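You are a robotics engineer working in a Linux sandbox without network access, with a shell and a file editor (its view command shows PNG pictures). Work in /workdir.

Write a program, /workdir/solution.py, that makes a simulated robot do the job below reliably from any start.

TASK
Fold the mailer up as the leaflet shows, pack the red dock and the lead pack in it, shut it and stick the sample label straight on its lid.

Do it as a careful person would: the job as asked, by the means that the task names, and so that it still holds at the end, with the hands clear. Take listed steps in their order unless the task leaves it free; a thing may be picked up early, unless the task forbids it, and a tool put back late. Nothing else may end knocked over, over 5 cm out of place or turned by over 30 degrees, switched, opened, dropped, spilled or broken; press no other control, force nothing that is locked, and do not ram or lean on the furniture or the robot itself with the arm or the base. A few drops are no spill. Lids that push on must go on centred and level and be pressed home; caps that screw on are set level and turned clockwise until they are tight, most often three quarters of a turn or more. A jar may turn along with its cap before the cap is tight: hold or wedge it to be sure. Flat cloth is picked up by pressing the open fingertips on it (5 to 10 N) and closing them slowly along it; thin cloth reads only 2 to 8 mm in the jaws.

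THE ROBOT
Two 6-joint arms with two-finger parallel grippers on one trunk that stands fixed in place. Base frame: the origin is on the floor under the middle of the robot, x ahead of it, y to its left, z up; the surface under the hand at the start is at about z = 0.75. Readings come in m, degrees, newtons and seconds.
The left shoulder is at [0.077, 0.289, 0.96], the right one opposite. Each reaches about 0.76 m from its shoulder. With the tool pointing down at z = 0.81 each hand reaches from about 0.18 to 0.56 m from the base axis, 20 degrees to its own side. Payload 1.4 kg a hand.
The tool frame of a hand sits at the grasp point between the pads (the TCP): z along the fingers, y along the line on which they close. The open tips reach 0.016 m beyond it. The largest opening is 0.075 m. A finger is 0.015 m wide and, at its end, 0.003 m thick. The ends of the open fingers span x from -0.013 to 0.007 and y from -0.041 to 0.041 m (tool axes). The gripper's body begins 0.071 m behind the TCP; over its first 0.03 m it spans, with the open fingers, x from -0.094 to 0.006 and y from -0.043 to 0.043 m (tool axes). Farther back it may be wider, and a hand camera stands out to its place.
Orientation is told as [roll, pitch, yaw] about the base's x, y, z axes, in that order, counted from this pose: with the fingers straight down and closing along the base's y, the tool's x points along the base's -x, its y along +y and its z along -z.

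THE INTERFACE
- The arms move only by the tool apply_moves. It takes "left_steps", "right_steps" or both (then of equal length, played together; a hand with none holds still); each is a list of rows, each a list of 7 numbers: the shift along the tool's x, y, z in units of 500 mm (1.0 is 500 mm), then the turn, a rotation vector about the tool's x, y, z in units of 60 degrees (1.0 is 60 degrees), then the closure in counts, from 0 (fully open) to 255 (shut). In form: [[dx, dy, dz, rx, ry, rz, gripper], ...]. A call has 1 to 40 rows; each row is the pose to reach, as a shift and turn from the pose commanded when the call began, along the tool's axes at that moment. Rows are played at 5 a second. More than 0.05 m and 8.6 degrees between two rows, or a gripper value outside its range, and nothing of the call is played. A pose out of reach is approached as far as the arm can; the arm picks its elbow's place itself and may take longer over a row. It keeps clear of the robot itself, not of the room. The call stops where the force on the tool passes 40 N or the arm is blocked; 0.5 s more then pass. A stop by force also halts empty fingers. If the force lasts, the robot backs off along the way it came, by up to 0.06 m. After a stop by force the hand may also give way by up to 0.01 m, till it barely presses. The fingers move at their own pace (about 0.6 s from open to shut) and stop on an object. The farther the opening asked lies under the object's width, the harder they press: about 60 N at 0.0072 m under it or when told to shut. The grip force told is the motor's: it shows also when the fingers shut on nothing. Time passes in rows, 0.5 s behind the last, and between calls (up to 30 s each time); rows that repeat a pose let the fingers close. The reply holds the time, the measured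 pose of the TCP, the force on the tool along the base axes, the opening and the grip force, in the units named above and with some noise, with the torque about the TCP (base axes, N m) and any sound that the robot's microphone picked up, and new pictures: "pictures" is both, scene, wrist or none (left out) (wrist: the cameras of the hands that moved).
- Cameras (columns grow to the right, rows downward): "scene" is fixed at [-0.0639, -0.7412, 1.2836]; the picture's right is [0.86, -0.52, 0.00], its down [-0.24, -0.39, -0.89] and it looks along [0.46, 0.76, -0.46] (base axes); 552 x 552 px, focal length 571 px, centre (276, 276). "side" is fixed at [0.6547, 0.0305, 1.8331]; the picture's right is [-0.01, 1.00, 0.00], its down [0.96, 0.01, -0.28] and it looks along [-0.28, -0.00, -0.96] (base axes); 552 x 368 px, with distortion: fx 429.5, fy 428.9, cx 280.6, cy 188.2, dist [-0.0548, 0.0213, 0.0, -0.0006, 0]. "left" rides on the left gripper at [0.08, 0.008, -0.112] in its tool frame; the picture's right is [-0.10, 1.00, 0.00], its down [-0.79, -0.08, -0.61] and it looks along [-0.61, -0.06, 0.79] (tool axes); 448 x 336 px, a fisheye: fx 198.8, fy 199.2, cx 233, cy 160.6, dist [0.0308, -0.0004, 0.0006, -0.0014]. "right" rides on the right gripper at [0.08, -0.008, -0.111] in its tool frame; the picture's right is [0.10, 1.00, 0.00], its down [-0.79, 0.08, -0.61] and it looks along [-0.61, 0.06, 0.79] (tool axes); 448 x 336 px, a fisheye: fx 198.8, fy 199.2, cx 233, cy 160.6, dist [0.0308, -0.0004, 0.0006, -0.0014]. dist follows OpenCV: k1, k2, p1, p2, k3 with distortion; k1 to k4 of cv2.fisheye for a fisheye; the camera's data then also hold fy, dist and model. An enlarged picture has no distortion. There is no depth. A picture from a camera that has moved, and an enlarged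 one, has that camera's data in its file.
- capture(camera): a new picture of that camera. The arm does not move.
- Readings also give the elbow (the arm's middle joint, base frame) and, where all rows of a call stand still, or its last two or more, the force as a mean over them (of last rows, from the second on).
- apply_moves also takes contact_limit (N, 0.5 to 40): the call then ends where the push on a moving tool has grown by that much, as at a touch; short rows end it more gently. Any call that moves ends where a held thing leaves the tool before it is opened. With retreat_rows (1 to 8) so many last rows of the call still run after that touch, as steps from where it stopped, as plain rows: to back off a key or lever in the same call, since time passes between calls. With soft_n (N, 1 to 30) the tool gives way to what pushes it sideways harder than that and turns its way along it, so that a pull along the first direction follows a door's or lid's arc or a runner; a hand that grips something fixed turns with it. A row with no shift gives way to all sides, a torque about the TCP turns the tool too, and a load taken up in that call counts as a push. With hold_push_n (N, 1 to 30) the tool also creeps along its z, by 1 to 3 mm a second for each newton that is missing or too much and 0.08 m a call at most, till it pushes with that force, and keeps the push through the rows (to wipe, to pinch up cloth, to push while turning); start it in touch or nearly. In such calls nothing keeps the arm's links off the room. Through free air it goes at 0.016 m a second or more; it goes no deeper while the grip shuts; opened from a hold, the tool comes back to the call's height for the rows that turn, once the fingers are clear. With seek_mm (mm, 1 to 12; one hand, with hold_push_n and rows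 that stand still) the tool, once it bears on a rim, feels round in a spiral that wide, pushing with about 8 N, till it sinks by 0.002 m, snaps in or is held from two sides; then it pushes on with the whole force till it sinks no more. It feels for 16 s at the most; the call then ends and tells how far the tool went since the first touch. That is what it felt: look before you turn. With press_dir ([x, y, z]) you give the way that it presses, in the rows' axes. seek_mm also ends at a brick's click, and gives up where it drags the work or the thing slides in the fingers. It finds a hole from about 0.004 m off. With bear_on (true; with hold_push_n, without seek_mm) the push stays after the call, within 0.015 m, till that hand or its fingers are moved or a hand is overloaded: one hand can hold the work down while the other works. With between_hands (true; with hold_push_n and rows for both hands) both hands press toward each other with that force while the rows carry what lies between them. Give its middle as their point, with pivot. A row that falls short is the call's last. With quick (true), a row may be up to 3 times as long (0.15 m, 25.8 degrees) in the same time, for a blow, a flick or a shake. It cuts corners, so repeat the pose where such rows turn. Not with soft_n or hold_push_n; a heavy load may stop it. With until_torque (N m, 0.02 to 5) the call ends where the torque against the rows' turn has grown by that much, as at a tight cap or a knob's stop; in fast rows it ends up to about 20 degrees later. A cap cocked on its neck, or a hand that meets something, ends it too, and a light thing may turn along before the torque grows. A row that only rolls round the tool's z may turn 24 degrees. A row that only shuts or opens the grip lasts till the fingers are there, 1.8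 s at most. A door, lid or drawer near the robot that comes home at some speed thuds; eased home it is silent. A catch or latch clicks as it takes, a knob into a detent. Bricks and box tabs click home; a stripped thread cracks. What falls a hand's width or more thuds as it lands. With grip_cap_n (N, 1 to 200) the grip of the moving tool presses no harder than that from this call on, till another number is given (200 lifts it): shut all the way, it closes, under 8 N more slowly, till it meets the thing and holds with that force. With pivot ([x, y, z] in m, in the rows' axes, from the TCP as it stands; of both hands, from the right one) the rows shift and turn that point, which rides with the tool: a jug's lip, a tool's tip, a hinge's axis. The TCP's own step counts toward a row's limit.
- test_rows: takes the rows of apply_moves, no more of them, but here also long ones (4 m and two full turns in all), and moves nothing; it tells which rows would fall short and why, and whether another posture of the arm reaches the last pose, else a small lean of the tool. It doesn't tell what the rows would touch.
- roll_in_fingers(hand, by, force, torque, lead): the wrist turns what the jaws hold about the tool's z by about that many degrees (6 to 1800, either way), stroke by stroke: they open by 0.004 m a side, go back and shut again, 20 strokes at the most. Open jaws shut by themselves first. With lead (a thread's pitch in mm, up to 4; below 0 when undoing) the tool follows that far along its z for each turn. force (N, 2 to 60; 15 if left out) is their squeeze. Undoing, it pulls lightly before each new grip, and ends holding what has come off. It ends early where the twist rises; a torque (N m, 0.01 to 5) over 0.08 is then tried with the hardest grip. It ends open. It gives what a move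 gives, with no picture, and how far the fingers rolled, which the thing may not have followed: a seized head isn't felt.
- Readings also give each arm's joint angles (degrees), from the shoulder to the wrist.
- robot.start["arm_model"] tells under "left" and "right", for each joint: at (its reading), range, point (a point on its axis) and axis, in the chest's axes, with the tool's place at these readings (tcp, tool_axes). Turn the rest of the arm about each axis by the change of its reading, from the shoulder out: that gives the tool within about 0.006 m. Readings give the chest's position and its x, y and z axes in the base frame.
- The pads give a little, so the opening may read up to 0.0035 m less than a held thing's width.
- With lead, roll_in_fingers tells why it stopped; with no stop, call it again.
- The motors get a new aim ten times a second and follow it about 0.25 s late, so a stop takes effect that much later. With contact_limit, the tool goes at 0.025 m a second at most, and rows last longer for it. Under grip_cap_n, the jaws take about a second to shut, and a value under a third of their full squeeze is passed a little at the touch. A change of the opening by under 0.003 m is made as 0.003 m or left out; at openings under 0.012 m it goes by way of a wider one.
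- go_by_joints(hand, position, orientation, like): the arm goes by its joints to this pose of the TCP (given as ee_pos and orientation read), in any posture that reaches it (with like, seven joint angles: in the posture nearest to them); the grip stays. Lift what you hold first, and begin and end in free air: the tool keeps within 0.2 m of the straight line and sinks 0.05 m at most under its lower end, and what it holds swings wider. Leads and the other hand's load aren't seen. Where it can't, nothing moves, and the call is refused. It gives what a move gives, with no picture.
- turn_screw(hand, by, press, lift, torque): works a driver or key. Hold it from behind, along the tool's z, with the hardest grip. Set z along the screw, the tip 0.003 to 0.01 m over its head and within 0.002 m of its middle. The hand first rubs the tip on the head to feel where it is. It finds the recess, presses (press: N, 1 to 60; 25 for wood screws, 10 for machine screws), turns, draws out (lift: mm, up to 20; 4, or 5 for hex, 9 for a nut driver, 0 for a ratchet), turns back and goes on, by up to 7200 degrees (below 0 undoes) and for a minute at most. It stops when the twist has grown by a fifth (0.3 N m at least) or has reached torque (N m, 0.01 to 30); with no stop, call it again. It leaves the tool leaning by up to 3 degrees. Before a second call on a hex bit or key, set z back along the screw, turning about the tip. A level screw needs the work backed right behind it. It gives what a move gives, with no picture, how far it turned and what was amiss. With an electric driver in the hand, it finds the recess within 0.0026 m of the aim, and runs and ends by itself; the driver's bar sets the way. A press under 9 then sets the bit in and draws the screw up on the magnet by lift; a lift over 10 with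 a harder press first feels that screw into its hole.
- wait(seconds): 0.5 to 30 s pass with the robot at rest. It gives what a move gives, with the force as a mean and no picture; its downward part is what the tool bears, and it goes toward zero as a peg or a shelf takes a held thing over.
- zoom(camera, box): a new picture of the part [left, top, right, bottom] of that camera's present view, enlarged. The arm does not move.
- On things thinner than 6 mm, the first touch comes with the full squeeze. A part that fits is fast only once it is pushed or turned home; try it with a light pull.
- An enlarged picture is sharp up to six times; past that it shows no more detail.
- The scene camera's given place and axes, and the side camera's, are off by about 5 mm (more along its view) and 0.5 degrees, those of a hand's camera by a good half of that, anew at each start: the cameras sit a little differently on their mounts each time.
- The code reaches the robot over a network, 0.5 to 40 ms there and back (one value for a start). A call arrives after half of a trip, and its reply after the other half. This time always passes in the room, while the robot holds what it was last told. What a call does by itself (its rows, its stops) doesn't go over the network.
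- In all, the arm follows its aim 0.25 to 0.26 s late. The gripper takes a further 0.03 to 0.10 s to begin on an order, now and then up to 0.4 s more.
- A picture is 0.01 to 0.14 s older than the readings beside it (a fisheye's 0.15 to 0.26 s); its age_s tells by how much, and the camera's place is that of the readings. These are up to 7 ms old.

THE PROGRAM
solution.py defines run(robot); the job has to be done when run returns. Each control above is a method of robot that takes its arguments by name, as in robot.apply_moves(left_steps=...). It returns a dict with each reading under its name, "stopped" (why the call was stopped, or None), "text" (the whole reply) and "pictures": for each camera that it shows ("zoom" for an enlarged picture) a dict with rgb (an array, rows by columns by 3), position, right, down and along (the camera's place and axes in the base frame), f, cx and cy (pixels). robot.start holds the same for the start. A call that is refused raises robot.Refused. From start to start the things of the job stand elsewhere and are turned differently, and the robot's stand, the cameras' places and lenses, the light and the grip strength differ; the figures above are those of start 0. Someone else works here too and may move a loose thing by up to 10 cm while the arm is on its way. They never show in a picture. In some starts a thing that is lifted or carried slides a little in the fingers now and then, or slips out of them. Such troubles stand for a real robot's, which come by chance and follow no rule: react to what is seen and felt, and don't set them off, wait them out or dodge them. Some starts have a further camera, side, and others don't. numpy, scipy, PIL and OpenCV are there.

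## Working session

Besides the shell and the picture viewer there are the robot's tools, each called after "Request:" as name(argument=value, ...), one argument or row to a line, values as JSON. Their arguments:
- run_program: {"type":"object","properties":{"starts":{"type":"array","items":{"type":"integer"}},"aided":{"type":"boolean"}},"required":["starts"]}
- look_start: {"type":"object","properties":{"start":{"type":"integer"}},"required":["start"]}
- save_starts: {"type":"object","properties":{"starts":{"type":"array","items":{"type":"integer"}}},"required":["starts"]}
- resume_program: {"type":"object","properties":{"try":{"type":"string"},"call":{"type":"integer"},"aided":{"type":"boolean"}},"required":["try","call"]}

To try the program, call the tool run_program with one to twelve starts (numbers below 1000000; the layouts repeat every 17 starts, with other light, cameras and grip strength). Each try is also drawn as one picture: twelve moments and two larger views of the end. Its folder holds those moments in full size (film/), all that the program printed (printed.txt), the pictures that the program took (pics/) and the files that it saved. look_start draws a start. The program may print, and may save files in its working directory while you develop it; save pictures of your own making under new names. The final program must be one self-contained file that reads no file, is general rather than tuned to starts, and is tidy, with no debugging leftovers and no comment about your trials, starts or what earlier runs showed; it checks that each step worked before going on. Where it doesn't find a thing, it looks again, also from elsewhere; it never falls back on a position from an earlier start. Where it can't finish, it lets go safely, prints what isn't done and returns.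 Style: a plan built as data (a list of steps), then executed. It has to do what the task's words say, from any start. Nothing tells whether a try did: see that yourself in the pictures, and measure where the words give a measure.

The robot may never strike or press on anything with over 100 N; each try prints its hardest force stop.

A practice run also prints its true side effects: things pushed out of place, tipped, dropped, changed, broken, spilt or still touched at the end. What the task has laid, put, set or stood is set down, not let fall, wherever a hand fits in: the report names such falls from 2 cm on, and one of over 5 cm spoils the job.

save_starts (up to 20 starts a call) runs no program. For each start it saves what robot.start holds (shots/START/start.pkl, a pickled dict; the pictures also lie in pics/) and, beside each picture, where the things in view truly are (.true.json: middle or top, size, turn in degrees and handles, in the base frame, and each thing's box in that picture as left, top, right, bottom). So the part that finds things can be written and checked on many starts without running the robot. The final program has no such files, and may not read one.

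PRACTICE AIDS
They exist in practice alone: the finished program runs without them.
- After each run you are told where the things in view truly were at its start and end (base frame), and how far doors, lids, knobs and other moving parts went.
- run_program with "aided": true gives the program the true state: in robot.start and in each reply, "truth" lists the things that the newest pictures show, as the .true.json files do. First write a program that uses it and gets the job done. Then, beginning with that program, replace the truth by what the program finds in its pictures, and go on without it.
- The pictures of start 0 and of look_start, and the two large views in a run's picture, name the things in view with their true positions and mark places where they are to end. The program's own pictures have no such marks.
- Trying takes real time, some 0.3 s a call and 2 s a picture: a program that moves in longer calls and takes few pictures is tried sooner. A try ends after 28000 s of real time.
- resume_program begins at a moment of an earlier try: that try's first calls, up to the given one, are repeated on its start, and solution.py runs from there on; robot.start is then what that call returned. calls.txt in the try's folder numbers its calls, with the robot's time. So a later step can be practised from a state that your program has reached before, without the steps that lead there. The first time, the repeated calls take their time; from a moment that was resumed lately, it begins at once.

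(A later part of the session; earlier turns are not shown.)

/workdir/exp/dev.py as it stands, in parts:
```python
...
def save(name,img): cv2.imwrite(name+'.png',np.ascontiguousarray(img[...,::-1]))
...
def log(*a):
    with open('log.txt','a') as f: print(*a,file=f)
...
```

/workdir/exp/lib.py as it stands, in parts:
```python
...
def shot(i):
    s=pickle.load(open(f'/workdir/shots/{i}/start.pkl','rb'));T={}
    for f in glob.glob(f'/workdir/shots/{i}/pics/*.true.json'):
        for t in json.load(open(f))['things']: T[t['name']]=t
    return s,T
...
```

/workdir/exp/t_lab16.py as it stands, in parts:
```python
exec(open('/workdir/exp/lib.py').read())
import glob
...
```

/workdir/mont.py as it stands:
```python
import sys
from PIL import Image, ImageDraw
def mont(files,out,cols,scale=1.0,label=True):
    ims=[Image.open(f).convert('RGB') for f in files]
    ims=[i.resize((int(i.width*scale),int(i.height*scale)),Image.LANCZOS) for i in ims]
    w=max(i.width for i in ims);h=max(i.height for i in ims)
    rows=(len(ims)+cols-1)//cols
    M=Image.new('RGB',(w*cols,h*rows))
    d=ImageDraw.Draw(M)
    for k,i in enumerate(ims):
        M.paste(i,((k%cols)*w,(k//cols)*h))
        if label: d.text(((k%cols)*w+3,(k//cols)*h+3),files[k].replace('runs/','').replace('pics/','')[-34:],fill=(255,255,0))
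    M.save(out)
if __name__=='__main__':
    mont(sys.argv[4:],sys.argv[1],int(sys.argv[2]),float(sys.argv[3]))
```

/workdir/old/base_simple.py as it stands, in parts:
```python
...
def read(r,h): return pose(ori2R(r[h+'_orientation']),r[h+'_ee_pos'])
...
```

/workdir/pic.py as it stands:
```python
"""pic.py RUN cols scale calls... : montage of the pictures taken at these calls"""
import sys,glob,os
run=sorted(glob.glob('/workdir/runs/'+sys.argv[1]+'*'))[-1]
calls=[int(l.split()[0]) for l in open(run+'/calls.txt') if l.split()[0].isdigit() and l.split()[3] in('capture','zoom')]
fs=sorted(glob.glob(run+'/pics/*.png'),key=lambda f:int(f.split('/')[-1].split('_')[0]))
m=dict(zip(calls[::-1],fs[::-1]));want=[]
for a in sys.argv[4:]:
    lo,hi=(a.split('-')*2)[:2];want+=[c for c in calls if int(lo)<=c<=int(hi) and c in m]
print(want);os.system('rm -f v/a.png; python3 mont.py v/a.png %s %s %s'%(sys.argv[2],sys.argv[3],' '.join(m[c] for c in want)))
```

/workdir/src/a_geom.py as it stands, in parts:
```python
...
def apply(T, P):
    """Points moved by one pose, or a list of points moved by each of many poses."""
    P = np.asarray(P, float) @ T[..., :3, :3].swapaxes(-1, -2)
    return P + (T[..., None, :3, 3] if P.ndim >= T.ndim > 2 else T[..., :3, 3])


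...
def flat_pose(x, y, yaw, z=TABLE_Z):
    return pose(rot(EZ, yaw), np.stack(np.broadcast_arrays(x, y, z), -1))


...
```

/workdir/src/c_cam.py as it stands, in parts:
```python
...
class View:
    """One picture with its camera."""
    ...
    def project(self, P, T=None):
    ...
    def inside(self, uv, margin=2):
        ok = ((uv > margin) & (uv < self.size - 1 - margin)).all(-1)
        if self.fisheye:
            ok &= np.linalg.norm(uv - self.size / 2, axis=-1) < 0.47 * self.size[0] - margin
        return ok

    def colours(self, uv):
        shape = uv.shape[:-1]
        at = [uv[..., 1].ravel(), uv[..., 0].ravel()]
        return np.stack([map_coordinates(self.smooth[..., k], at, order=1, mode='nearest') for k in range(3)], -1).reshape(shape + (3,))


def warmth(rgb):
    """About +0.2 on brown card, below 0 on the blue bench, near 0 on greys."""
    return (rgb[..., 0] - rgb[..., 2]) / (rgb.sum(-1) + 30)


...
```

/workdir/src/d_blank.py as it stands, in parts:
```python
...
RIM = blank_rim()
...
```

```bash
cd /workdir && grep -H "^cal" runs/11[047]_*/log.txt | sed 's/runs.//; s/.log.txt//; s/\[np.*//' | cut -c1-40 | paste - - -; cat src/d_blank.py | sed -n 60,136p; sed -n 26,50p exp/lib.py
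```

```text
110_start101:cal 7 1 0.5878887934393433 	110_start101:cal 10 1 0.5531709290468394	110_start138:cal 12 2 0.8384352401364947
110_start141:cal 12 2 0.6151501269233922	110_start142:cal 12 2 0.621313464849538 	110_start143:cal 12 2 0.5893272278801054
110_start144:cal 12 2 0.7003181908861157	110_start146:cal 12 2 0.7428323461604486	110_start147:cal 12 2 0.748293602231756 
110_start150:cal 12 2 0.6167272527410963	110_start151:cal 12 2 0.6464529956477674	110_start154:cal 12 2 0.8403162780506408
110_start84:cal 7 2 0.47959755240630825 	110_start84:cal 9 1 0.5086369826005838 	114_start118:cal 7 2 0.5552931537785336 
114_start118:cal 10 1 0.5966048942089865	114_start135:cal 7 1 0.7078487763169865 	114_start135:cal 10 1 0.7414710695687158
114_start153:cal 12 2 0.8521616646725633	114_start155:cal 12 2 0.6258783569115616	114_start156:cal 12 2 0.6634441709867753
114_start157:cal 12 2 0.6075399891609417	114_start159:cal 12 2 0.6172603591523919	114_start162:cal 12 2 0.5633210938784481
114_start163:cal 12 2 0.6492057384558687	114_start164:cal 12 2 0.591388307825202 	114_start165:cal 12 2 0.7282684079750181
114_start167:cal 12 2 0.7119260524169041	117_start152:cal 7 2 0.47168512973248067	117_start152:cal 9 1 0.5405708823972318 
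117_start169:cal 6 2 0.506156133380406 	117_start169:cal 11 1 10.184872865722115	117_start169:cal 10 1 0.5375380089823794
117_start170:cal 6 1 0.5633355573196273 	117_start172:cal 12 2 0.6446066886101913	117_start175:cal 12 2 0.6022224952819006
117_start177:cal 12 2 0.6242846491199141	117_start178:cal 12 2 0.6556671655909793	117_start180:cal 12 2 0.6498368937994913
117_start181:cal 12 2 0.5845102261011776	117_start184:cal 12 2 0.6599306804433606	117_start185:cal 6 2 0.6365626537542548 
117_start187:cal 12 2 0.796055719187304 		
    centre, samples = outline.mean(0), []
    for a, b in zip(outline, np.roll(outline, -1, 0)):
        length = np.linalg.norm(b - a)
        if length > 0.007:
            along = (b - a) / length
            out = np.cross(along, EZ)
            out *= np.sign(out @ (a - centre))
            n = max(1, int(length / spacing))
            samples += [(a + (b - a) * (k + 0.5) / n, along, out) for k in range(n)]
    return np.array(samples).reshape(-1, 3, 3)


def blank_rim():
    samples = np.concatenate([edge_samples(outline, 0.005) for _, _, _, outline in PANELS.values()])
    beyond = np.round((samples[:, 0, :2] + 0.004 * samples[:, 2, :2]) / 0.001).astype(int) + 300
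    return samples[blank_mask(0.001, 0.3)[beyond[:, 0], beyond[:, 1]] == 0]


RIM = blank_rim()


def find_flat(views, mask, height, its_colour, other_colour):
    """Rough pose of a flat thing of that shape (5 mm a cell), and how well it matches (1 at best)."""
    xs, ys = np.arange(-0.3, 1.2, 0.005), np.arange(-0.9, 0.9, 0.005)
    grid = np.stack(np.meshgrid(xs, ys, [TABLE_Z + height], indexing='ij'), -1)[:, :, 0]
    total, weight = np.zeros(grid.shape[:2]), np.zeros(grid.shape[:2])
    for view in views:
        uv = view.project(grid)
        rgb, seen = view.colours(uv), view.inside(uv)
        its, other = its_colour(rgb) & seen, other_colour(rgb) & seen
        total += its * 1.0 - other
        weight += its | other
    evidence, mask = np.float32(total / np.maximum(weight, 1)), np.float32(mask)
    around = cv2.dilate(mask, cv2.getStructuringElement(cv2.MORPH_ELLIPSE, (13, 13))) - mask
    pattern, n = (mask / mask.sum() - around / around.sum()) / 2, len(mask) // 2
    best = (None, -1)
    for yaw in range(-120, 121, 3):
        template = cv2.warpAffine(pattern, cv2.getRotationMatrix2D((n, n), yaw, 1), pattern.shape)
        _, score, _, (j, i) = cv2.minMaxLoc(cv2.matchTemplate(evidence, template, cv2.TM_CCORR))
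        if score > best[1]:
            best = flat_pose(xs[i + n], ys[j + n], yaw), score
    return best


def camera_from_blank(view, M, searches=(28, 20, 14, 9, 6, 4, 3)):
    """The camera's pose against the flat blank's rim, or None."""
    P, along, out = apply(M, RIM[:, 0]), RIM[:, 1] @ M[:3, :3].T, RIM[:, 2] @ M[:3, :3].T
    T = view.T.copy()
    for reach in searches:
        uv = view.project(P, T)
        normal = unit((view.project(P + 0.001 * along, T) - uv)[:, ::-1] * [-1, 1])
        normal *= np.sign(((view.project(P + 0.001 * out, T) - uv) * normal).sum(1))[:, None]
        s = np.arange(-reach - 3, reach + 3.1, 0.5)
        line = uv[:, None] + normal[:, None] * s[:, None]
        rgb = view.colours(line)
        drop = rgb[:, 5:-7, 0] - rgb[:, 7:-5, 0]
        rim = is_card(rgb[:, :-12]) & is_bench(rgb[:, 12:]) & view.inside(line[:, 6:-6], 4)
        k = np.where(rim, drop, -1).argmax(1)
        i = np.arange(len(k))
        good = rim[i, k] & (k > 0) & (k < drop.shape[1] - 1)
        if good.sum() < 50:
            return None
        i, k, normal = i[good], k[good], normal[good]
        a, b, c = drop[i, k - 1], drop[i, k], drop[i, k + 1]
        found = uv[i] + normal * (s[k + 6] + 0.5 * np.clip(0.5 * (a - c) / (a - 2 * b + c - 1e-6), -1, 1))[:, None]

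        def misfit(x):
            return ((view.project(P[i], T @ pose(rv(x[:3]), x[3:])) - found) * normal).sum(1)
        for _ in range(3):
            r = misfit(np.zeros(6))
            J = np.stack([(misfit(d) - r) / 1e-5 for d in 1e-5 * np.eye(6)], 1)
            w = 1 / (1 + (4 * r / reach) ** 2)
            x = -np.linalg.solve(J.T @ (J * w[:, None]) + np.diag([1e2] * 3 + [1e4] * 3), J.T @ (w * r))
            T = T @ pose(rv(x[:3]), x[3:])
    return T if np.median(np.abs(r)) < 0.5 else None


def cal_clues(run,side=False):
    A=pickle.load(open('/workdir/runs/%s/auto.pkl'%run,'rb'));last=min(n for n in A if pickle.loads(A[n])[4]['M'] is not None)
    class R: start=shot(3)[0];Refused=Exception
    end,_=restore(R,'%s@%d'%(run,last));out=[]
    for f in sorted(glob.glob('/workdir/runs/%s/pics/*.png'%run)):
        n,cam=os.path.basename(f)[:-4].split('_');n=int(n)
        if 0<n<last and cam!='zoom' and (side or cam!='side'):
            rig,_=restore(R,'%s@%d'%(run,max(k for k in A if k<=n)));V=pic(f)
            for h,a in rig.arms.items(): a.offset,a.mount=end.arms[h].offset,end.arms[h].mount
            if cam in SIDE: a=rig.arms[cam];V.T=a.pose@a.mount@inv(a.told)@V.told
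            else: V.T=end.fixed[cam].T
            out.append(clues_of(rig,V))
    return end,out

def pictures(run):
    """(call, camera, file) of each picture that the program took"""
    calls=[int(l.split()[0]) for l in open('/workdir/runs/%s/calls.txt'%run) if l.split()[-1] in('capture','zoom')]
    files=sorted((f for f in glob.glob('/workdir/runs/%s/pics/*.png'%run) if not os.path.basename(f).startswith('000_')),key=lambda f:int(os.path.basename(f).split('_')[0]))
    return [(n,os.path.basename(f)[:-4].split('_')[1],f) for n,f in zip(calls[-len(files):],files)]
def survey_clues(run):
    """the rig and the clues of the first survey"""
    A=pickle.load(open('/workdir/runs/%s/auto.pkl'%run,'rb'));last=min(n for n in A if pickle.loads(A[n])[4]['M'] is not None)
    end=min(n for n in A if pickle.loads(A[n])[4]['bench'] is not None);out=[]
    class R: start=shot(3)[0];Refused=Exception
    for n,cam,f in pictures(run):
```

```bash
cd /workdir && python3 pic.py 117_start170 6 0.7 4-36
```

```text
[5, 7, 8, 10, 12, 14, 16, 18, 20, 21, 23, 24, 26, 27, 29, 30, 32, 33, 35, 36]
```

View /workdir/v/a.png

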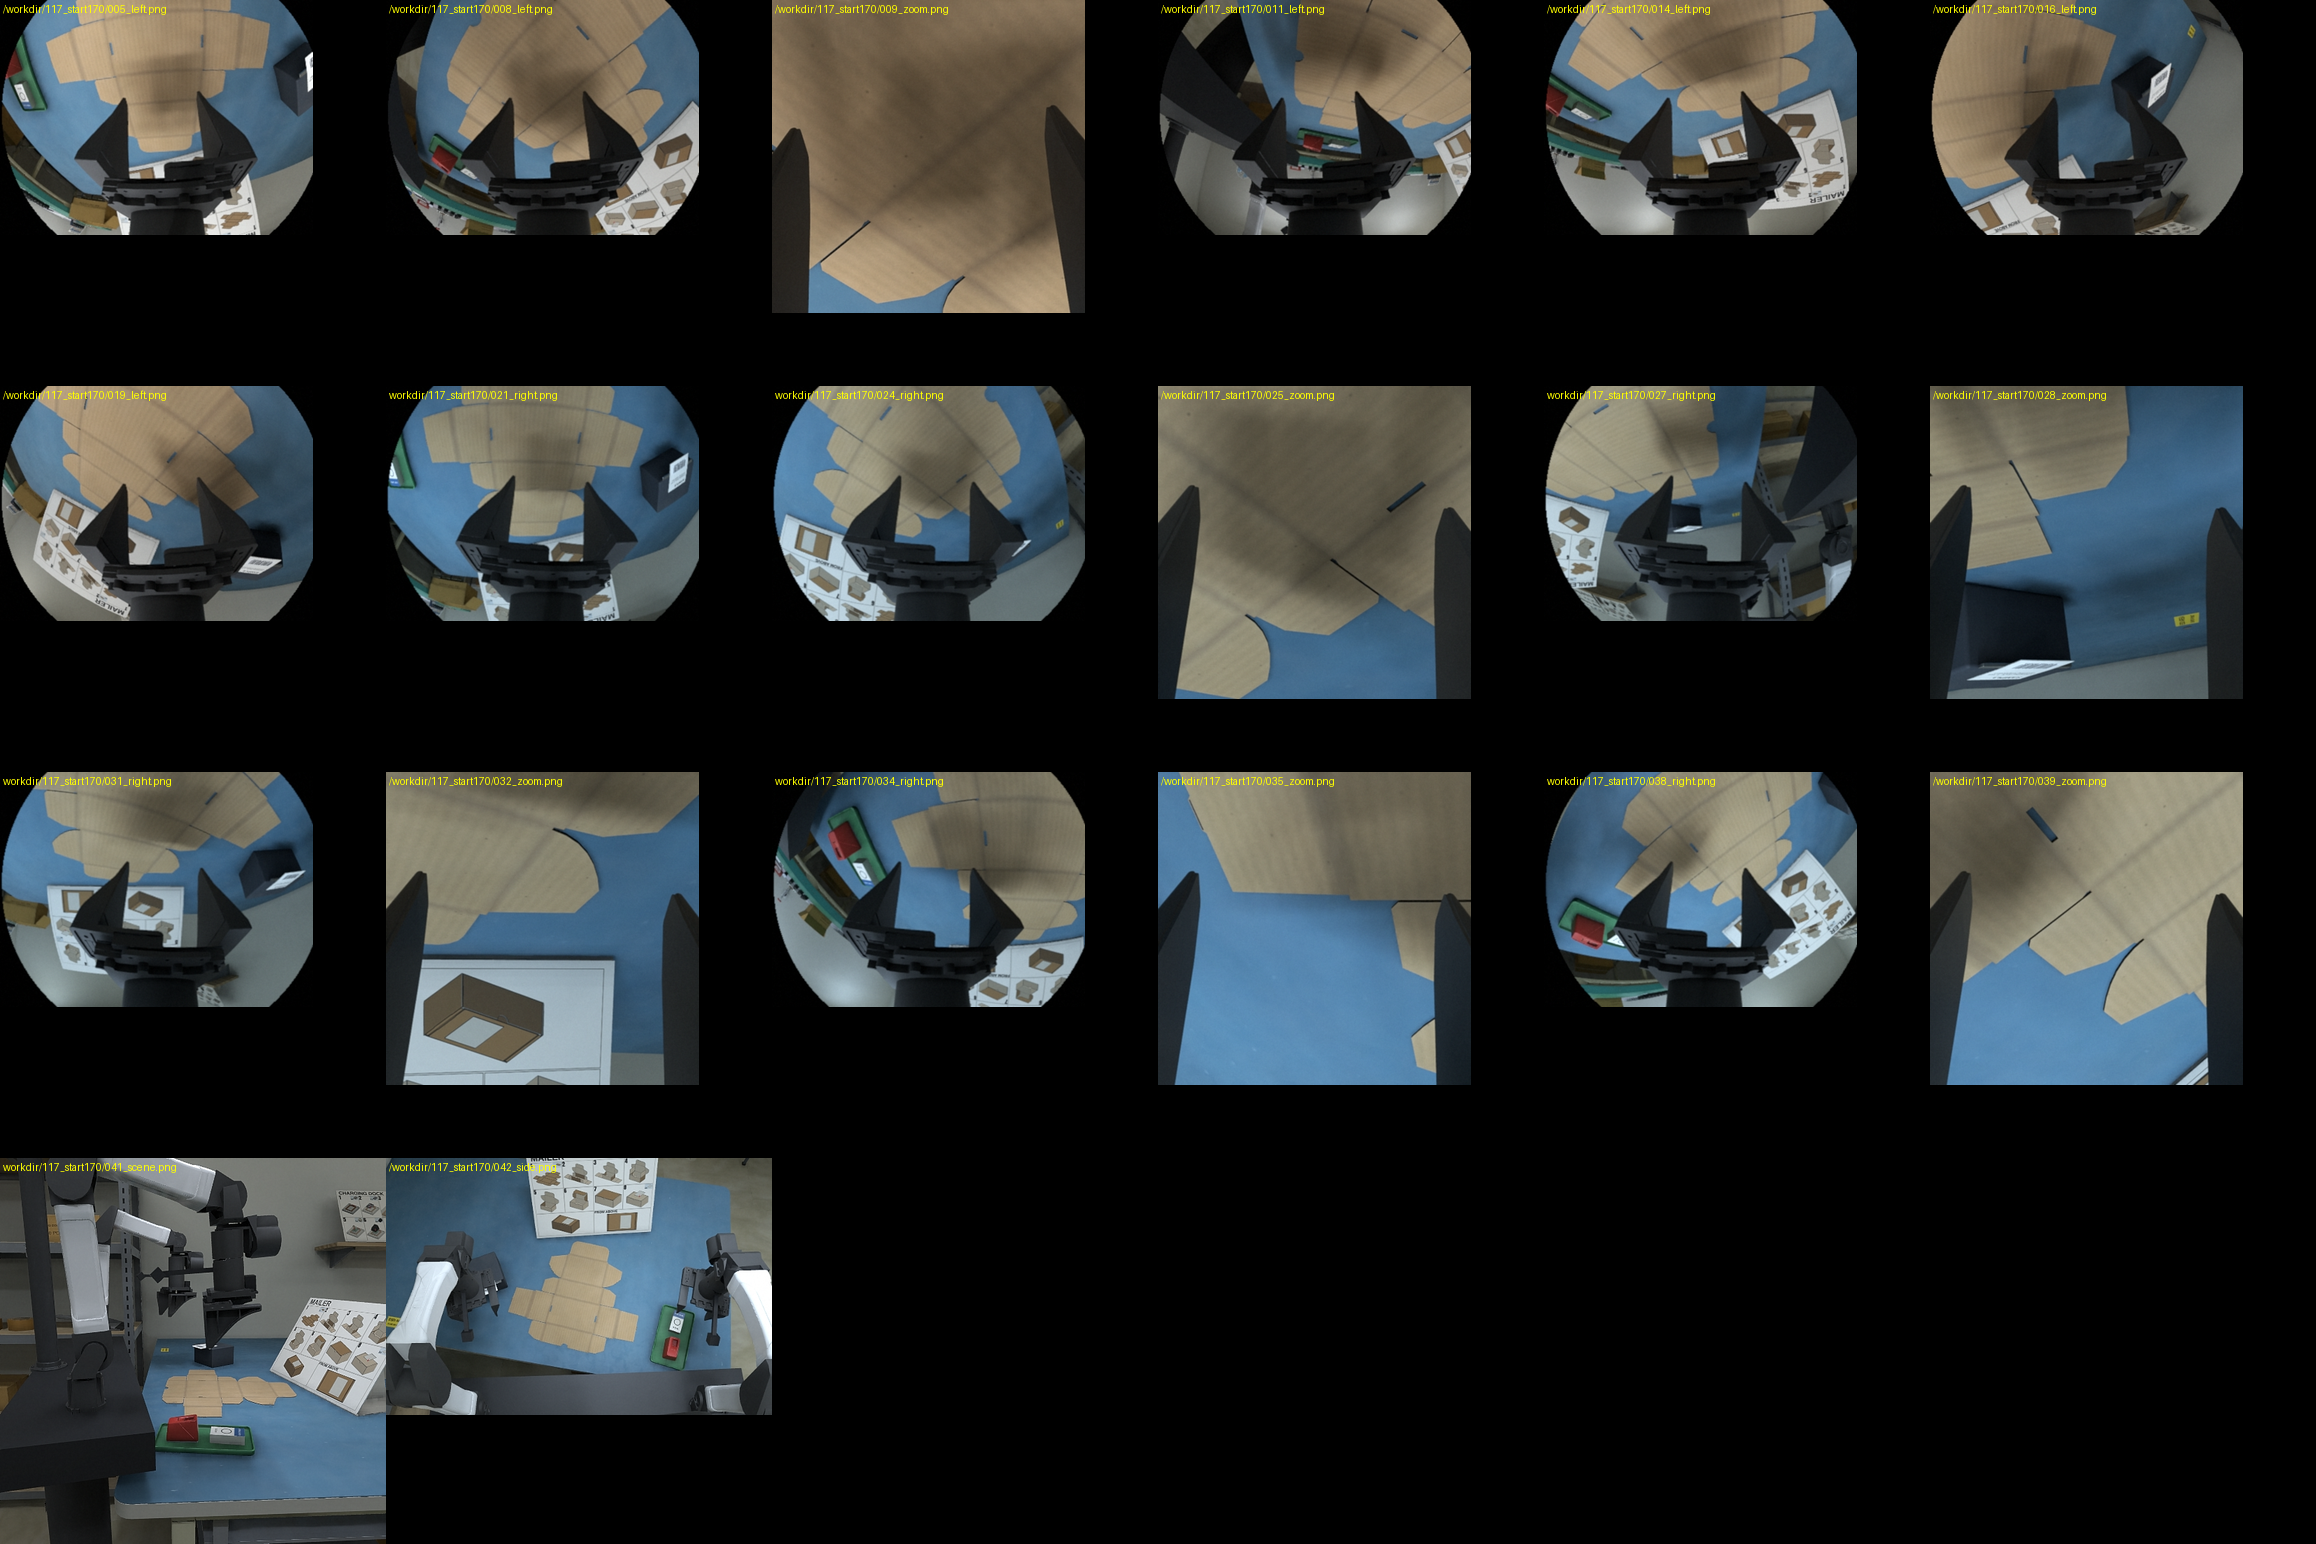

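```bash
cd /workdir && cat src/c_cam.py; grep -n "def hand_view" -A12 src/f_rig.py; grep -n "View(" src/*.py | cut -c1-150; sed -n 1,8p exp/lib.py; ls shots | wc -l
```

```text
# ---------------------------------------------------------------- cameras
class View:
    """One picture with its camera."""

    def __init__(self, data):
        self.rgb = np.asarray(data['rgb'])
        axes = np.array([data['right'], data['down'], data['along']], float).T
        self.told = pose(Rotation.from_matrix(axes).as_matrix(), data['position'])
        self.T = self.told.copy()
        self.f = np.array([data['f'], data.get('fy', data['f'])], float)
        self.c = np.array([data['cx'], data['cy']], float) - 0.5
        self.dist = data.get('dist')
        self.fisheye = data.get('model') == 'fisheye'
        self.size = np.array(self.rgb.shape[1::-1])
        self.smooth = cv2.GaussianBlur(self.rgb.astype(np.float32), (0, 0), 0.6)

    def project(self, P, T=None):
        T = self.T if T is None else T
        d = (np.asarray(P, float) - T[:3, 3]) @ T[:3, :3]
        xy, z, k = d[..., :2], d[..., 2:], self.dist
        if self.fisheye:
            r = np.linalg.norm(xy, axis=-1, keepdims=True) + 1e-12
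            t = np.arctan2(r, z)
            u = np.minimum(t, 1.6) ** 2
            xy = xy / r * t * (1 + u * (k[0] + u * (k[1] + u * (k[2] + u * k[3]))))
        else:
            xy = xy / np.maximum(z, 1e-3)
            if k is not None:
                u = np.minimum((xy ** 2).sum(-1, keepdims=True), 2.0)
                xy = xy * (1 + u * (k[0] + u * (k[1] + u * k[4])))
        return self.c + self.f * xy

    def rays(self, uv):
        """Unit directions, in the camera's axes, of pixels."""
        seen = (np.asarray(uv, float) - self.c) / self.f
        r = np.linalg.norm(seen, axis=-1, keepdims=True) + 1e-12
        t, k = r, self.dist
        for _ in range(6 if k is not None else 0):
            u = np.minimum(t, 1.5) ** 2
            t = r / (1 + u * (k[0] + u * (k[1] + u * (k[2] + u * k[3] if self.fisheye else k[4]))))
        if not self.fisheye:
            t = np.arctan(t)
        return np.concatenate([seen / r * np.sin(t), np.cos(t)], -1)

    def on_plane(self, uv, z):
        d = self.rays(uv) @ self.T[:3, :3].T
        return self.T[:3, 3] + d * ((z - self.T[2, 3]) / d[..., 2:])

    def inside(self, uv, margin=2):
        ok = ((uv > margin) & (uv < self.size - 1 - margin)).all(-1)
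        if self.fisheye:
            ok &= np.linalg.norm(uv - self.size / 2, axis=-1) < 0.47 * self.size[0] - margin
        return ok

    def colours(self, uv):
        shape = uv.shape[:-1]
        at = [uv[..., 1].ravel(), uv[..., 0].ravel()]
        return np.stack([map_coordinates(self.smooth[..., k], at, order=1, mode='nearest') for k in range(3)], -1).reshape(shape + (3,))


def warmth(rgb):
    """About +0.2 on brown card, below 0 on the blue bench, near 0 on greys."""
    return (rgb[..., 0] - rgb[..., 2]) / (rgb.sum(-1) + 30)


def is_card(rgb):
    r, g = rgb[..., 0], rgb[..., 1]
    return (warmth(rgb) > 0.08) & (g > 0.6 * r) & (r > g) & (r > 45)


def is_bench(rgb):
    return (warmth(rgb) < -0.06) & (rgb[..., 2] > 0.85 * rgb[..., 1])


def is_green(rgb):
    return (rgb[..., 1] > 1.3 * rgb[..., 0]) & (rgb[..., 1] > 1.1 * rgb[..., 2])


283:    def hand_view(self, arm, box=None):
284-        """A picture from a hand at rest, placed by the arm's true pose."""
285-        self.flush()
286-        if box is None:
287-            view = View(self.call('capture', camera=arm.hand)['pictures'][arm.hand])
288-        else:
289-            view = View(self.call('zoom', camera=arm.hand, box=list(box))['pictures']['zoom'])
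290-        view.T = arm.pose @ arm.mount @ inv(arm.told) @ view.told
291-        return view
292-
293-
src/f_rig.py:287:            view = View(self.call('capture', camera=arm.hand)['pictures'][arm.hand])
src/f_rig.py:289:            view = View(self.call('zoom', camera=arm.hand, box=list(box))['pictures']['zoom'])
src/g_acalib.py:67:    return {camera: View(rig.call('capture', camera=camera)['pictures'][camera]) for camera in rig.robot.start['pictures'] if camer
src/g_track.py:226:    view = View(rig.call('zoom', camera=camera, box=box_round(whole, point, radius))['pictures']['zoom'])
src/g_zsurvey.py:160:        views.append(View(rig.call('capture', camera=camera)['pictures'][camera]))
import glob,pickle,json,os,time,sys
for _f in sorted(glob.glob('/workdir/src/[a-x]_*.py')): exec(compile(open(_f).read(),_f,'exec'))
exec(open('/workdir/exp/dev.py').read())
def shot(i):
    s=pickle.load(open(f'/workdir/shots/{i}/start.pkl','rb'));T={}
    for f in glob.glob(f'/workdir/shots/{i}/pics/*.true.json'):
        for t in json.load(open(f))['things']: T[t['name']]=t
    return s,T
37
```

Request:
save_starts(
  starts=[170,185,1001,1002,1003,1004,1005,1006,1007,1008,1009,1010,1011,1012,1013,1014,1015,1016,1017,1018],
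)

```text
shots/170: start.pkl, pics/000_scene.true.json, pics/000_right.true.json, pics/000_left.true.json, pics/000_side.true.json
shots/185: start.pkl, pics/000_scene.true.json, pics/000_right.true.json, pics/000_left.true.json, pics/000_side.true.json
shots/1001: start.pkl, pics/000_scene.true.json, pics/000_right.true.json, pics/000_left.true.json, pics/000_side.true.json
shots/1002: start.pkl, pics/000_scene.true.json, pics/000_right.true.json, pics/000_left.true.json, pics/000_side.true.json
shots/1003: start.pkl, pics/000_scene.true.json, pics/000_right.true.json, pics/000_left.true.json, pics/000_side.true.json
shots/1004: start.pkl, pics/000_scene.true.json, pics/000_right.true.json, pics/000_left.true.json, pics/000_side.true.json
shots/1005: start.pkl, pics/000_scene.true.json, pics/000_right.true.json, pics/000_left.true.json, pics/000_side.true.json
shots/1006: start.pkl, pics/000_scene.true.json, pics/000_right.true.json, pics/000_left.true.json, pics/000_side.true.json
shots/1007: start.pkl, pics/000_scene.true.json, pics/000_right.true.json, pics/000_left.true.json, pics/000_side.true.json
shots/1008: start.pkl, pics/000_scene.true.json, pics/000_right.true.json, pics/000_left.true.json, pics/000_side.true.json
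shots/1009: start.pkl, pics/000_scene.true.json, pics/000_right.true.json, pics/000_left.true.json, pics/000_side.true.json
shots/1010: start.pkl, pics/000_scene.true.json, pics/000_right.true.json, pics/000_left.true.json, pics/000_side.true.json
shots/1011: start.pkl, pics/000_scene.true.json, pics/000_right.true.json, pics/000_left.true.json, pics/000_side.true.json
shots/1012: start.pkl, pics/000_scene.true.json, pics/000_right.true.json, pics/000_left.true.json, pics/000_side.true.json
shots/1013: start.pkl, pics/000_scene.true.json, pics/000_right.true.json, pics/000_left.true.json, pics/000_side.true.json
shots/1014: start.pkl, pics/000_scene.true.json, pics/000_right.true.json, pics/000_left.true.json, pics/000_side.true.json
shots/1015: start.pkl, pics/000_scene.true.json, pics/000_right.true.json, pics/000_left.true.json, pics/000_side.true.json
shots/1016: start.pkl, pics/000_scene.true.json, pics/000_right.true.json, pics/000_left.true.json, pics/000_side.true.json
shots/1017: start.pkl, pics/000_scene.true.json, pics/000_right.true.json, pics/000_left.true.json, pics/000_side.true.json
shots/1018: start.pkl, pics/000_scene.true.json, pics/000_right.true.json, pics/000_left.true.json, pics/000_side.true.json
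```

Request:
save_starts(
  starts=[1019,1020,1021,1022,1023,1024,1025,1026,1027,1028,1029,1030,1031,1032,1033,1034,1035,1036,1037,1038],
)

```text
shots/1019: start.pkl, pics/000_scene.true.json, pics/000_right.true.json, pics/000_left.true.json, pics/000_side.true.json
shots/1020: start.pkl, pics/000_scene.true.json, pics/000_right.true.json, pics/000_left.true.json, pics/000_side.true.json
shots/1021: start.pkl, pics/000_scene.true.json, pics/000_right.true.json, pics/000_left.true.json, pics/000_side.true.json
shots/1022: start.pkl, pics/000_scene.true.json, pics/000_right.true.json, pics/000_left.true.json, pics/000_side.true.json
shots/1023: start.pkl, pics/000_scene.true.json, pics/000_right.true.json, pics/000_left.true.json, pics/000_side.true.json
shots/1024: start.pkl, pics/000_scene.true.json, pics/000_right.true.json, pics/000_left.true.json, pics/000_side.true.json
shots/1025: start.pkl, pics/000_scene.true.json, pics/000_right.true.json, pics/000_left.true.json, pics/000_side.true.json
shots/1026: start.pkl, pics/000_scene.true.json, pics/000_right.true.json, pics/000_left.true.json, pics/000_side.true.json
shots/1027: start.pkl, pics/000_scene.true.json, pics/000_right.true.json, pics/000_left.true.json, pics/000_side.true.json
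shots/1028: start.pkl, pics/000_scene.true.json, pics/000_right.true.json, pics/000_left.true.json, pics/000_side.true.json
shots/1029: start.pkl, pics/000_scene.true.json, pics/000_right.true.json, pics/000_left.true.json, pics/000_side.true.json
shots/1030: start.pkl, pics/000_scene.true.json, pics/000_right.true.json, pics/000_left.true.json, pics/000_side.true.json
shots/1031: start.pkl, pics/000_scene.true.json, pics/000_right.true.json, pics/000_left.true.json, pics/000_side.true.json
shots/1032: start.pkl, pics/000_scene.true.json, pics/000_right.true.json, pics/000_left.true.json, pics/000_side.true.json
shots/1033: start.pkl, pics/000_scene.true.json, pics/000_right.true.json, pics/000_left.true.json, pics/000_side.true.json
shots/1034: start.pkl, pics/000_scene.true.json, pics/000_right.true.json, pics/000_left.true.json, pics/000_side.true.json
shots/1035: start.pkl, pics/000_scene.true.json, pics/000_right.true.json, pics/000_left.true.json, pics/000_side.true.json
shots/1036: start.pkl, pics/000_scene.true.json, pics/000_right.true.json, pics/000_left.true.json, pics/000_side.true.json
shots/1037: start.pkl, pics/000_scene.true.json, pics/000_right.true.json, pics/000_left.true.json, pics/000_side.true.json
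shots/1038: start.pkl, pics/000_scene.true.json, pics/000_right.true.json, pics/000_left.true.json, pics/000_side.true.json
```

```bash
cd /workdir && cat > exp/t_col.py <<'E'
exec(open('/workdir/exp/lib.py').read())
rows=[]
for i in sorted(map(int,os.listdir('/workdir/shots'))):
    s,T=shot(i)
    if 'mailer' not in T: continue
    M=flat_pose(*T['mailer']['centre'][:2],T['mailer']['yaw']+90)
    for cam,p in s['pictures'].items():
        V=View(p);rgb=V.smooth;r,g,b=np.moveaxis(rgb,-1,0)
        bench=(b>1.3*r)&(b>0.95*g)&(b>50)&(b<245)
        uv=V.project(apply(M,RIM[:,0]-0.025*RIM[:,2]));c=V.colours(uv)[V.inside(uv)];c=c[(c[:,0]>1.1*c[:,2])&(c[:,0]>70)]
        if len(c)<30 or bench.sum()<500: print('few',i,cam,len(c),bench.sum());continue
        f=lambda c:np.median(np.log((c[:,[0,2]]+1)/(c[:,[1]]+1)),0)
        rows.append((i,'lrs'.index(cam[0])+(cam=='side'),*f(rgb[bench]),*f(c),np.median(warmth(c)),np.median(c[:,0]),np.median(warmth(rgb[bench])),np.median(b[bench]),bench.mean()))
R=np.array(rows);np.save('/tmp/col.npy',R)
print(len(R));print('bench r/g b/g, card r/g b/g, warmth, card r, bench warmth, bench b, share')
print(np.percentile(R[:,2:],[0,2,10,50,90,98,100],axis=0))
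print('diff',np.percentile(R[:,4:6]-R[:,2:4],[0,2,10,50,90,98,100],axis=0).T)
print(R[np.argsort(R[:,6])[:8]])
for l in range(17): print(l,(R[R[:,0]%17==l][:,2:6]).mean(0),(R[R[:,0]%17==l][:,4:6]-R[R[:,0]%17==l][:,2:4]).mean(0))
E
python3 exp/t_col.py
```

```text
few 16 right 13 2
few 50 right 12 4213
few 185 left 278 0
301
bench r/g b/g, card r/g b/g, warmth, card r, bench warmth, bench b, share
[[ -0.438   0.048   0.032  -0.393   0.059  81.511  -0.203  58.698   0.057]
 [ -0.388   0.057   0.087  -0.379   0.092 124.759  -0.174  85.669   0.066]
 [ -0.349   0.077   0.127  -0.353   0.113 139.513  -0.156  94.687   0.121]
 [ -0.297   0.127   0.168  -0.302   0.142 159.438  -0.125 114.995   0.22 ]
 [ -0.253   0.185   0.207  -0.237   0.165 189.031  -0.098 142.509   0.303]
 [ -0.232   0.218   0.235  -0.202   0.181 208.093  -0.088 158.028   0.332]
 [ -0.199   0.257   0.27   -0.164   0.196 253.959  -0.079 182.228   0.423]]
diff [[ 0.38   0.444  0.452  0.467  0.482  0.492  0.515]
 [-0.461 -0.45  -0.442 -0.429 -0.41  -0.395 -0.386]]
[[   170.         1.        -0.438      0.257      0.032     -0.164      0.059    144.455     -0.203    130.992      0.287]
 [600011.         2.        -0.415      0.212      0.064     -0.211      0.085    167.286     -0.184    134.881      0.171]
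 [  1009.         1.        -0.416      0.221      0.077     -0.216      0.087    109.431     -0.181     95.256      0.295]
 [    22.         1.        -0.375      0.218      0.096     -0.187      0.088    171.803     -0.177    147.498      0.093]
 [    13.         2.        -0.422      0.214      0.074     -0.224      0.089    130.095     -0.183    113.303      0.173]
 [   170.         3.        -0.387      0.215      0.087     -0.205      0.09     165.241     -0.174    111.688      0.348]
 [  1023.         1.        -0.379      0.226      0.095     -0.209      0.092    129.185     -0.176    105.749      0.236]
 [  1020.         3.        -0.393      0.203      0.091     -0.214      0.092    147.91      -0.17      99.109      0.243]]
0 [-0.307  0.13   0.162 -0.304] [ 0.469 -0.434]
1 [-0.291  0.124  0.173 -0.302] [ 0.465 -0.427]
2 [-0.286  0.134  0.17  -0.28 ] [ 0.456 -0.414]
3 [-0.32   0.146  0.15  -0.282] [ 0.47  -0.428]
4 [-0.311  0.138  0.16  -0.292] [ 0.471 -0.43 ]
5 [-0.301  0.144  0.163 -0.275] [ 0.464 -0.419]
6 [-0.328  0.143  0.144 -0.286] [ 0.472 -0.429]
7 [-0.297  0.138  0.163 -0.275] [ 0.46  -0.413]
8 [-0.306  0.135  0.169 -0.299] [ 0.476 -0.434]
9 [-0.283  0.1    0.177 -0.328] [ 0.46  -0.428]
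10 [-0.295  0.137  0.174 -0.295] [ 0.469 -0.432]
11 [-0.293  0.127  0.178 -0.301] [ 0.471 -0.428]
12 [-0.267  0.096  0.194 -0.333] [ 0.462 -0.429]
13 [-0.336  0.155  0.135 -0.273] [ 0.47  -0.427]
14 [-0.279  0.104  0.188 -0.324] [ 0.467 -0.428]
15 [-0.292  0.135  0.172 -0.29 ] [ 0.463 -0.425]
16 [-0.296  0.097  0.167 -0.334] [ 0.463 -0.431]
```

```bash
cd /workdir && sed -n 75,282p src/f_rig.py; sed -n 1,22p src/a_geom.py
```

```text
        """Takes so many commands off the queue, as rows."""
        commands, self.queue = self.queued(count)[1:count + 1], self.queue[count:]
        D = TIP @ inv(fk(self.hand, self.command)) @ fk(self.hand, commands[:, :6]) @ inv(TIP)
        self.command, self.sent_opening = commands[-1, :6], commands[-1, 6]
        closure = np.clip(255 * (1 - commands[:, 6] / OPEN), 0, 255)
        return np.c_[D[:, :3, 3] / 0.5, np.degrees(log_rot(D[:, :3, :3])) / 60, closure].tolist()


def resample(values, counts):
    """Each stretch between two rows of values cut into so many steps."""
    return np.concatenate([np.linspace(a, b, n + 1)[1:] for a, b, n in zip(values, values[1:], counts)])


def steps_for(poses, step, turn):
    distance, angle = gap(poses[:-1], poses[1:])
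    return np.ceil(np.maximum(np.maximum(distance / step, angle / turn), 1e-6)).astype(int)


class Rig:
    """Both arms, the cameras and the room."""

    def __init__(self, robot):
        self.robot, self.reply, self.room, self.clicks, self.squeeze = robot, robot.start, Room(), 0, FULL_SQUEEZE
        self.arms = {hand: Arm(hand, robot.start) for hand in SIDE}
        self.left, self.right = self.arms.values()

    def other(self, arm):
        return self.right if arm is self.left else self.left

    def call(self, name, **arguments):
        try:
            reply = getattr(self.robot, name)(**arguments)
        except self.robot.Refused as refusal:
            if name == 'apply_moves':
                self.relax()
            raise Trouble('a call was refused: %s' % refusal) from None
        if 'left_ee_pos' in reply:
            for line in reply['text'].split('\n'):  # DEV
                if line and not line.startswith(('t:', 'left_', 'right_', 'chest', 'left joints', 'right joints', 'stops so')):  # DEV
                    log('   !', self.robot.n, line[:170])  # DEV
            self.reply = reply
            self.clicks += len(re.findall('heard:.*click', reply['text']))
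            for arm in self.arms.values():
                arm.update(reply)
        return reply

    def enqueue(self, arm, commands):
        """Queues joint commands in rows that are short enough, as early as the other arm's queue leaves room for them."""
        other, commands = self.other(arm), np.r_[arm.queued()[-1:], commands]
        for step, turn in ((0.046, 8.2), (0.049, 8.5)):
            commands = np.r_[commands[:1], resample(commands, steps_for(fk(arm.hand, commands[:, :6]) @ inv(TIP), step, turn))]
        commands = commands[1:]
        start, theirs = len(arm.queue), other.queue[len(arm.queue):]
        if len(theirs):
            mine, theirs = arm_balls(arm.hand, commands[:, :6], commands[:, 6]), arm_balls(other.hand, theirs[:, :6], theirs[:, 6])
            apart = np.array([(norm(theirs[:, :, None] - balls) - RADII[:, None] - RADII).min((1, 2)) for balls in mine])
            row, their_row = np.nonzero(apart < np.minimum(0.03, apart[:, -1:] - 0.003))
            start += min(max(their_row - row + 3, default=0), len(theirs))
        arm.queue = np.r_[arm.queued(start)[1:], commands]

    def flush(self):
        """Plays all that is queued. Card that gives way between the fingers ends a call and drops both commands, but not the move."""
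        while count := min(40, max(len(arm.queue) for arm in self.arms.values())):
            queues = {arm: arm.queued() for arm in self.arms.values()}
            reply = self.call('apply_moves', **{arm.hand + '_steps': arm.rows(count) for arm in queues if len(arm.queue)}, grip_cap_n=self.squeeze)
            if gave_way := re.search(r'row (\d+).*left the tool', reply['stopped'] or ''):
                for arm in queues:
                    arm.command, arm.queue = arm.q.copy(), arm.queue[:0]
                for arm, queue in queues.items():
                    self.enqueue(arm, queue[min(int(gave_way[1]), len(queue) - 1):])
            elif reply['stopped'] or 'out of reach' in reply['text']:
                self.relax()
                raise Trouble('a move fell short: %s' % (reply['stopped'] or 'out of reach'))

    def relax(self):
        """Sends each hand to where it is, so that its command is known again."""
        for hand, arm in self.arms.items():
            with contextlib.suppress(Trouble):
                self.call('go_by_joints', hand=hand, position=list(self.reply[hand + '_ee_pos']), orientation=list(self.reply[hand + '_orientation']))
            arm.relax()

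    def wait(self, seconds):
        self.flush()
        self.call('wait', seconds=seconds)

    def move(self, arm, poses, opening=None, push=NO_PUSH, step=0.028, turn=5.0):
        """Queues straight lines through the poses, leaning a little at the end of its reach."""
        poses = np.r_[[arm.goal], np.reshape(poses, (-1, 4, 4))]
        for k in np.nonzero(joint_margin(arm.solve(poses)) < 1.5)[0]:
            if k and (leaned := arm.within_reach(poses[k], 2.5)) is not None and gap(leaned, poses[k])[1] < 8:
                poses[k] = leaned
        extras = np.zeros((len(poses), 7))
        extras[0], extras[1:, 0], extras[1:, 1:] = [arm.opening, *wrench(arm.push)], arm.opening if opening is None else opening, wrench(push)
        change, swing = np.diff(extras, axis=0), np.degrees(abs(np.diff(arm.solve(poses), axis=0))).max(1)
        counts = np.ceil(np.max([steps_for(poses, step, turn), norm(change[:, 1:4] / [2.5, 2.5, 5.5]), abs(change[:, 0]) / 0.014, swing / 6], 0)).astype(int)
        q = arm.solve(np.concatenate([blend(A, B, np.arange(1, n + 1) / n) for A, B, n in zip(poses, poses[1:], counts)]))
        if joint_margin(q).min() < 1:
            raise Trouble('the %s hand cannot reach %s' % (arm.hand, np.round(poses[-1, :3, 3], 2)))
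        extras = resample(extras, counts)
        self.enqueue(arm, arm.commands(q, extras[:, 0], extras[:, 1:]))

    def travel(self, arm, T, opening=None, touching=()):
        """Queues a curve through free air to T that keeps the arm and its load clear, and the load no lower than at its ends."""
        opening = arm.opening if opening is None else opening
        first, last, others = arm.aim, arm.solve(T), Sweep(self.other(arm).bodies())
        if joint_margin(last) < 1:
            raise Trouble('the %s hand cannot reach %s' % (arm.hand, np.round(T[:3, 3], 2)))
        scale = np.radians([12, 12, 15, 15, 15, 20])

        def curve(X, t):
            t = t[:, None]
            return first + (last - first) * t + 3 * t * (1 - t) * scale * ((1 - t) * X[:, None, :6] + t * X[:, None, 6:])

        def opening_at(t):
            return arm.opening + (opening - arm.opening) * np.clip(3 * t - 1, 0, 1)

        def tightness(X):
            t = (1 - np.cos(np.linspace(0, np.pi, 22))) / 2
            q = curve(X, t)
            balls = arm_balls(arm.hand, q + arm.error((first + last) / 2), opening_at(t))
            balls = balls.reshape(-1, *balls.shape[2:])
            tight = np.max([self.room.crowding(balls, touching=touching), others.crowding(balls), near_trunk(balls)], 0).reshape(len(X), -1)
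            tips = balls[:, 0].reshape(len(X), -1, 3)
            away = np.minimum(norm(tips - tips[:, :1]), norm(tips - tips[:, -1:]))
            loose = self.room.crowding(balls - np.clip(0.3 * away, 0, 0.02).reshape(-1, 1, 1) * EZ, touching=touching).reshape(len(X), -1)
            parts = [tight, 0.6 * np.minimum(loose, 1.5), strain(q)]
            if arm.load:
                parts.append((tips[:, [0, -1], 2].min(1, keepdims=True) - tips[..., 2]) / 0.018)
            if arm.load and arm.load_line is not None:
                line = apply(arm.true_pose(q.reshape(-1, 6)), arm.load_line[None])
                parts.append(0.9 * np.tanh((0.05 - self.room.distances(line)[1].min((0, 2))) / 0.02).reshape(len(X), -1))
            return np.max(parts, 0)

        def cost(X):
            tight = tightness(X)
            return (tight ** 2).max(1) + (tight ** 2).mean(1) + 0.01 * (X ** 2).sum(1)
        x = np.zeros(12)
        straight = tightness(x[None])[0]
        if straight.max() > max(0.3, straight[0], straight[-1]) + 0.05:
            x = search(cost, 12, count=24, rounds=6)[1]
            if tightness(x[None]).max() > max(0.92, straight[0] + 0.1):
                raise Trouble('no way for the %s hand to %s' % (arm.hand, np.round(T[:3, 3], 2)))
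        t = np.linspace(0, 1, 41)
        distance, angle = gap(*(lambda P: (P[:-1], P[1:]))(fk(arm.hand, curve(x[None], t)[0])))
        length = np.r_[0, np.cumsum(np.maximum(distance / 0.038, angle / 7.0) + 1e-6)]
        n = int(np.ceil(length[-1])) + 1
        even = np.arange(1, n + 1) / n
        t = np.interp(length[-1] * (even - 0.1 * np.sin(2 * np.pi * even) / np.pi), length, t)
        self.enqueue(arm, arm.commands(curve(x[None], t)[0], opening_at(t), np.zeros((n, 3))))

    def free_pose(self, arm, T, others=None):
        """The pose nearest to T in which the arm has room, or None."""
        T = arm.within_reach(T)
        if T is None:
            return None
        others = others or Sweep(self.other(arm).bodies())

        def poses(X):
            return shift(0.02 * X[..., :3]) @ T @ pose(rv(0.2 * X[..., 3:]), np.zeros(3))

        def tightness(X):
            q = ik(arm.hand, poses(X))
            balls = arm_balls(arm.hand, q, OPEN)
            return np.max([strain(q - arm.offset), self.room.crowding(balls), others.crowding(balls), near_trunk(balls)], 0)
        if tightness(np.zeros((1, 6))) < 0.4:
            return T
        x = search(lambda X: 30 * tightness(X) ** 2 + (X ** 2).sum(1), 6, count=30, rounds=5)[1]
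        return poses(x) if tightness(x[None]) < 0.6 else None

    def rise(self, arm, height=0.05):
        """Draws the hand back along its fingers and upward."""
        T = arm.goal
        T = shift(height * unit(EZ - T[:3, 2])) @ T
        leaned = arm.within_reach(T, 3)
        self.move(arm, T if leaned is None else leaned, step=0.015)

    def clear_way(self, arm, bodies):
        """Sends the arm toward its home if it stands where the other one is to go."""
        sweep = Sweep(bodies)
        if sweep.crowding(arm.bodies()).max() > 0:
            T = self.free_pose(arm, home_pose(arm), sweep)
            self.travel(arm, home_pose(arm) if T is None else T)

    def grip(self, arm, opening, squeeze=FULL_SQUEEZE):
        """The squeeze holds till the next grip."""
        self.flush()
        self.squeeze = squeeze
        self.move(arm, [arm.goal] * 3, opening, arm.push)
        self.flush()

    def calm(self, arm):
        """Queues a rest that is long enough for a sharp picture."""
        self.move(arm, [arm.goal] * 3)

    def settle(self, arm, tolerance=0.0012, tries=3):
        """Nudges each joint until the hand is where it was sent."""
        self.flush()
        for _ in range(tries):
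            if gap(arm.pose, arm.goal)[0] < tolerance:
                break
            miss = arm.aim + BACKLASH * arm.lean - arm.q
            onward = miss * arm.lean > 0
            back = ~onward & (np.abs(miss) > np.radians([0.3, 0.15, 0.17, 0.3, 0.4, 0.6]))
            arm.lean = np.where(back, np.sign(miss), arm.lean)
            lead = arm.command + miss * (onward | back) + back * (1.5 * FRICTION + 2 * BACKLASH) * arm.lean
            self.enqueue(arm, [[*lead, arm.opening]])
            self.flush()

import contextlib
import copy
import re
from collections import Counter, namedtuple

import numpy as np
import cv2
from scipy.ndimage import map_coordinates
from scipy.optimize import least_squares
from scipy.spatial import ConvexHull
from scipy.spatial.transform import Rotation

# ---------------------------------------------------------------- geometry
TABLE_Z = 0.75
DOWN = np.diag([-1.0, 1.0, -1.0])
EX, EY, EZ = np.eye(3)


class Trouble(Exception):
    """A step that could not be done."""
```

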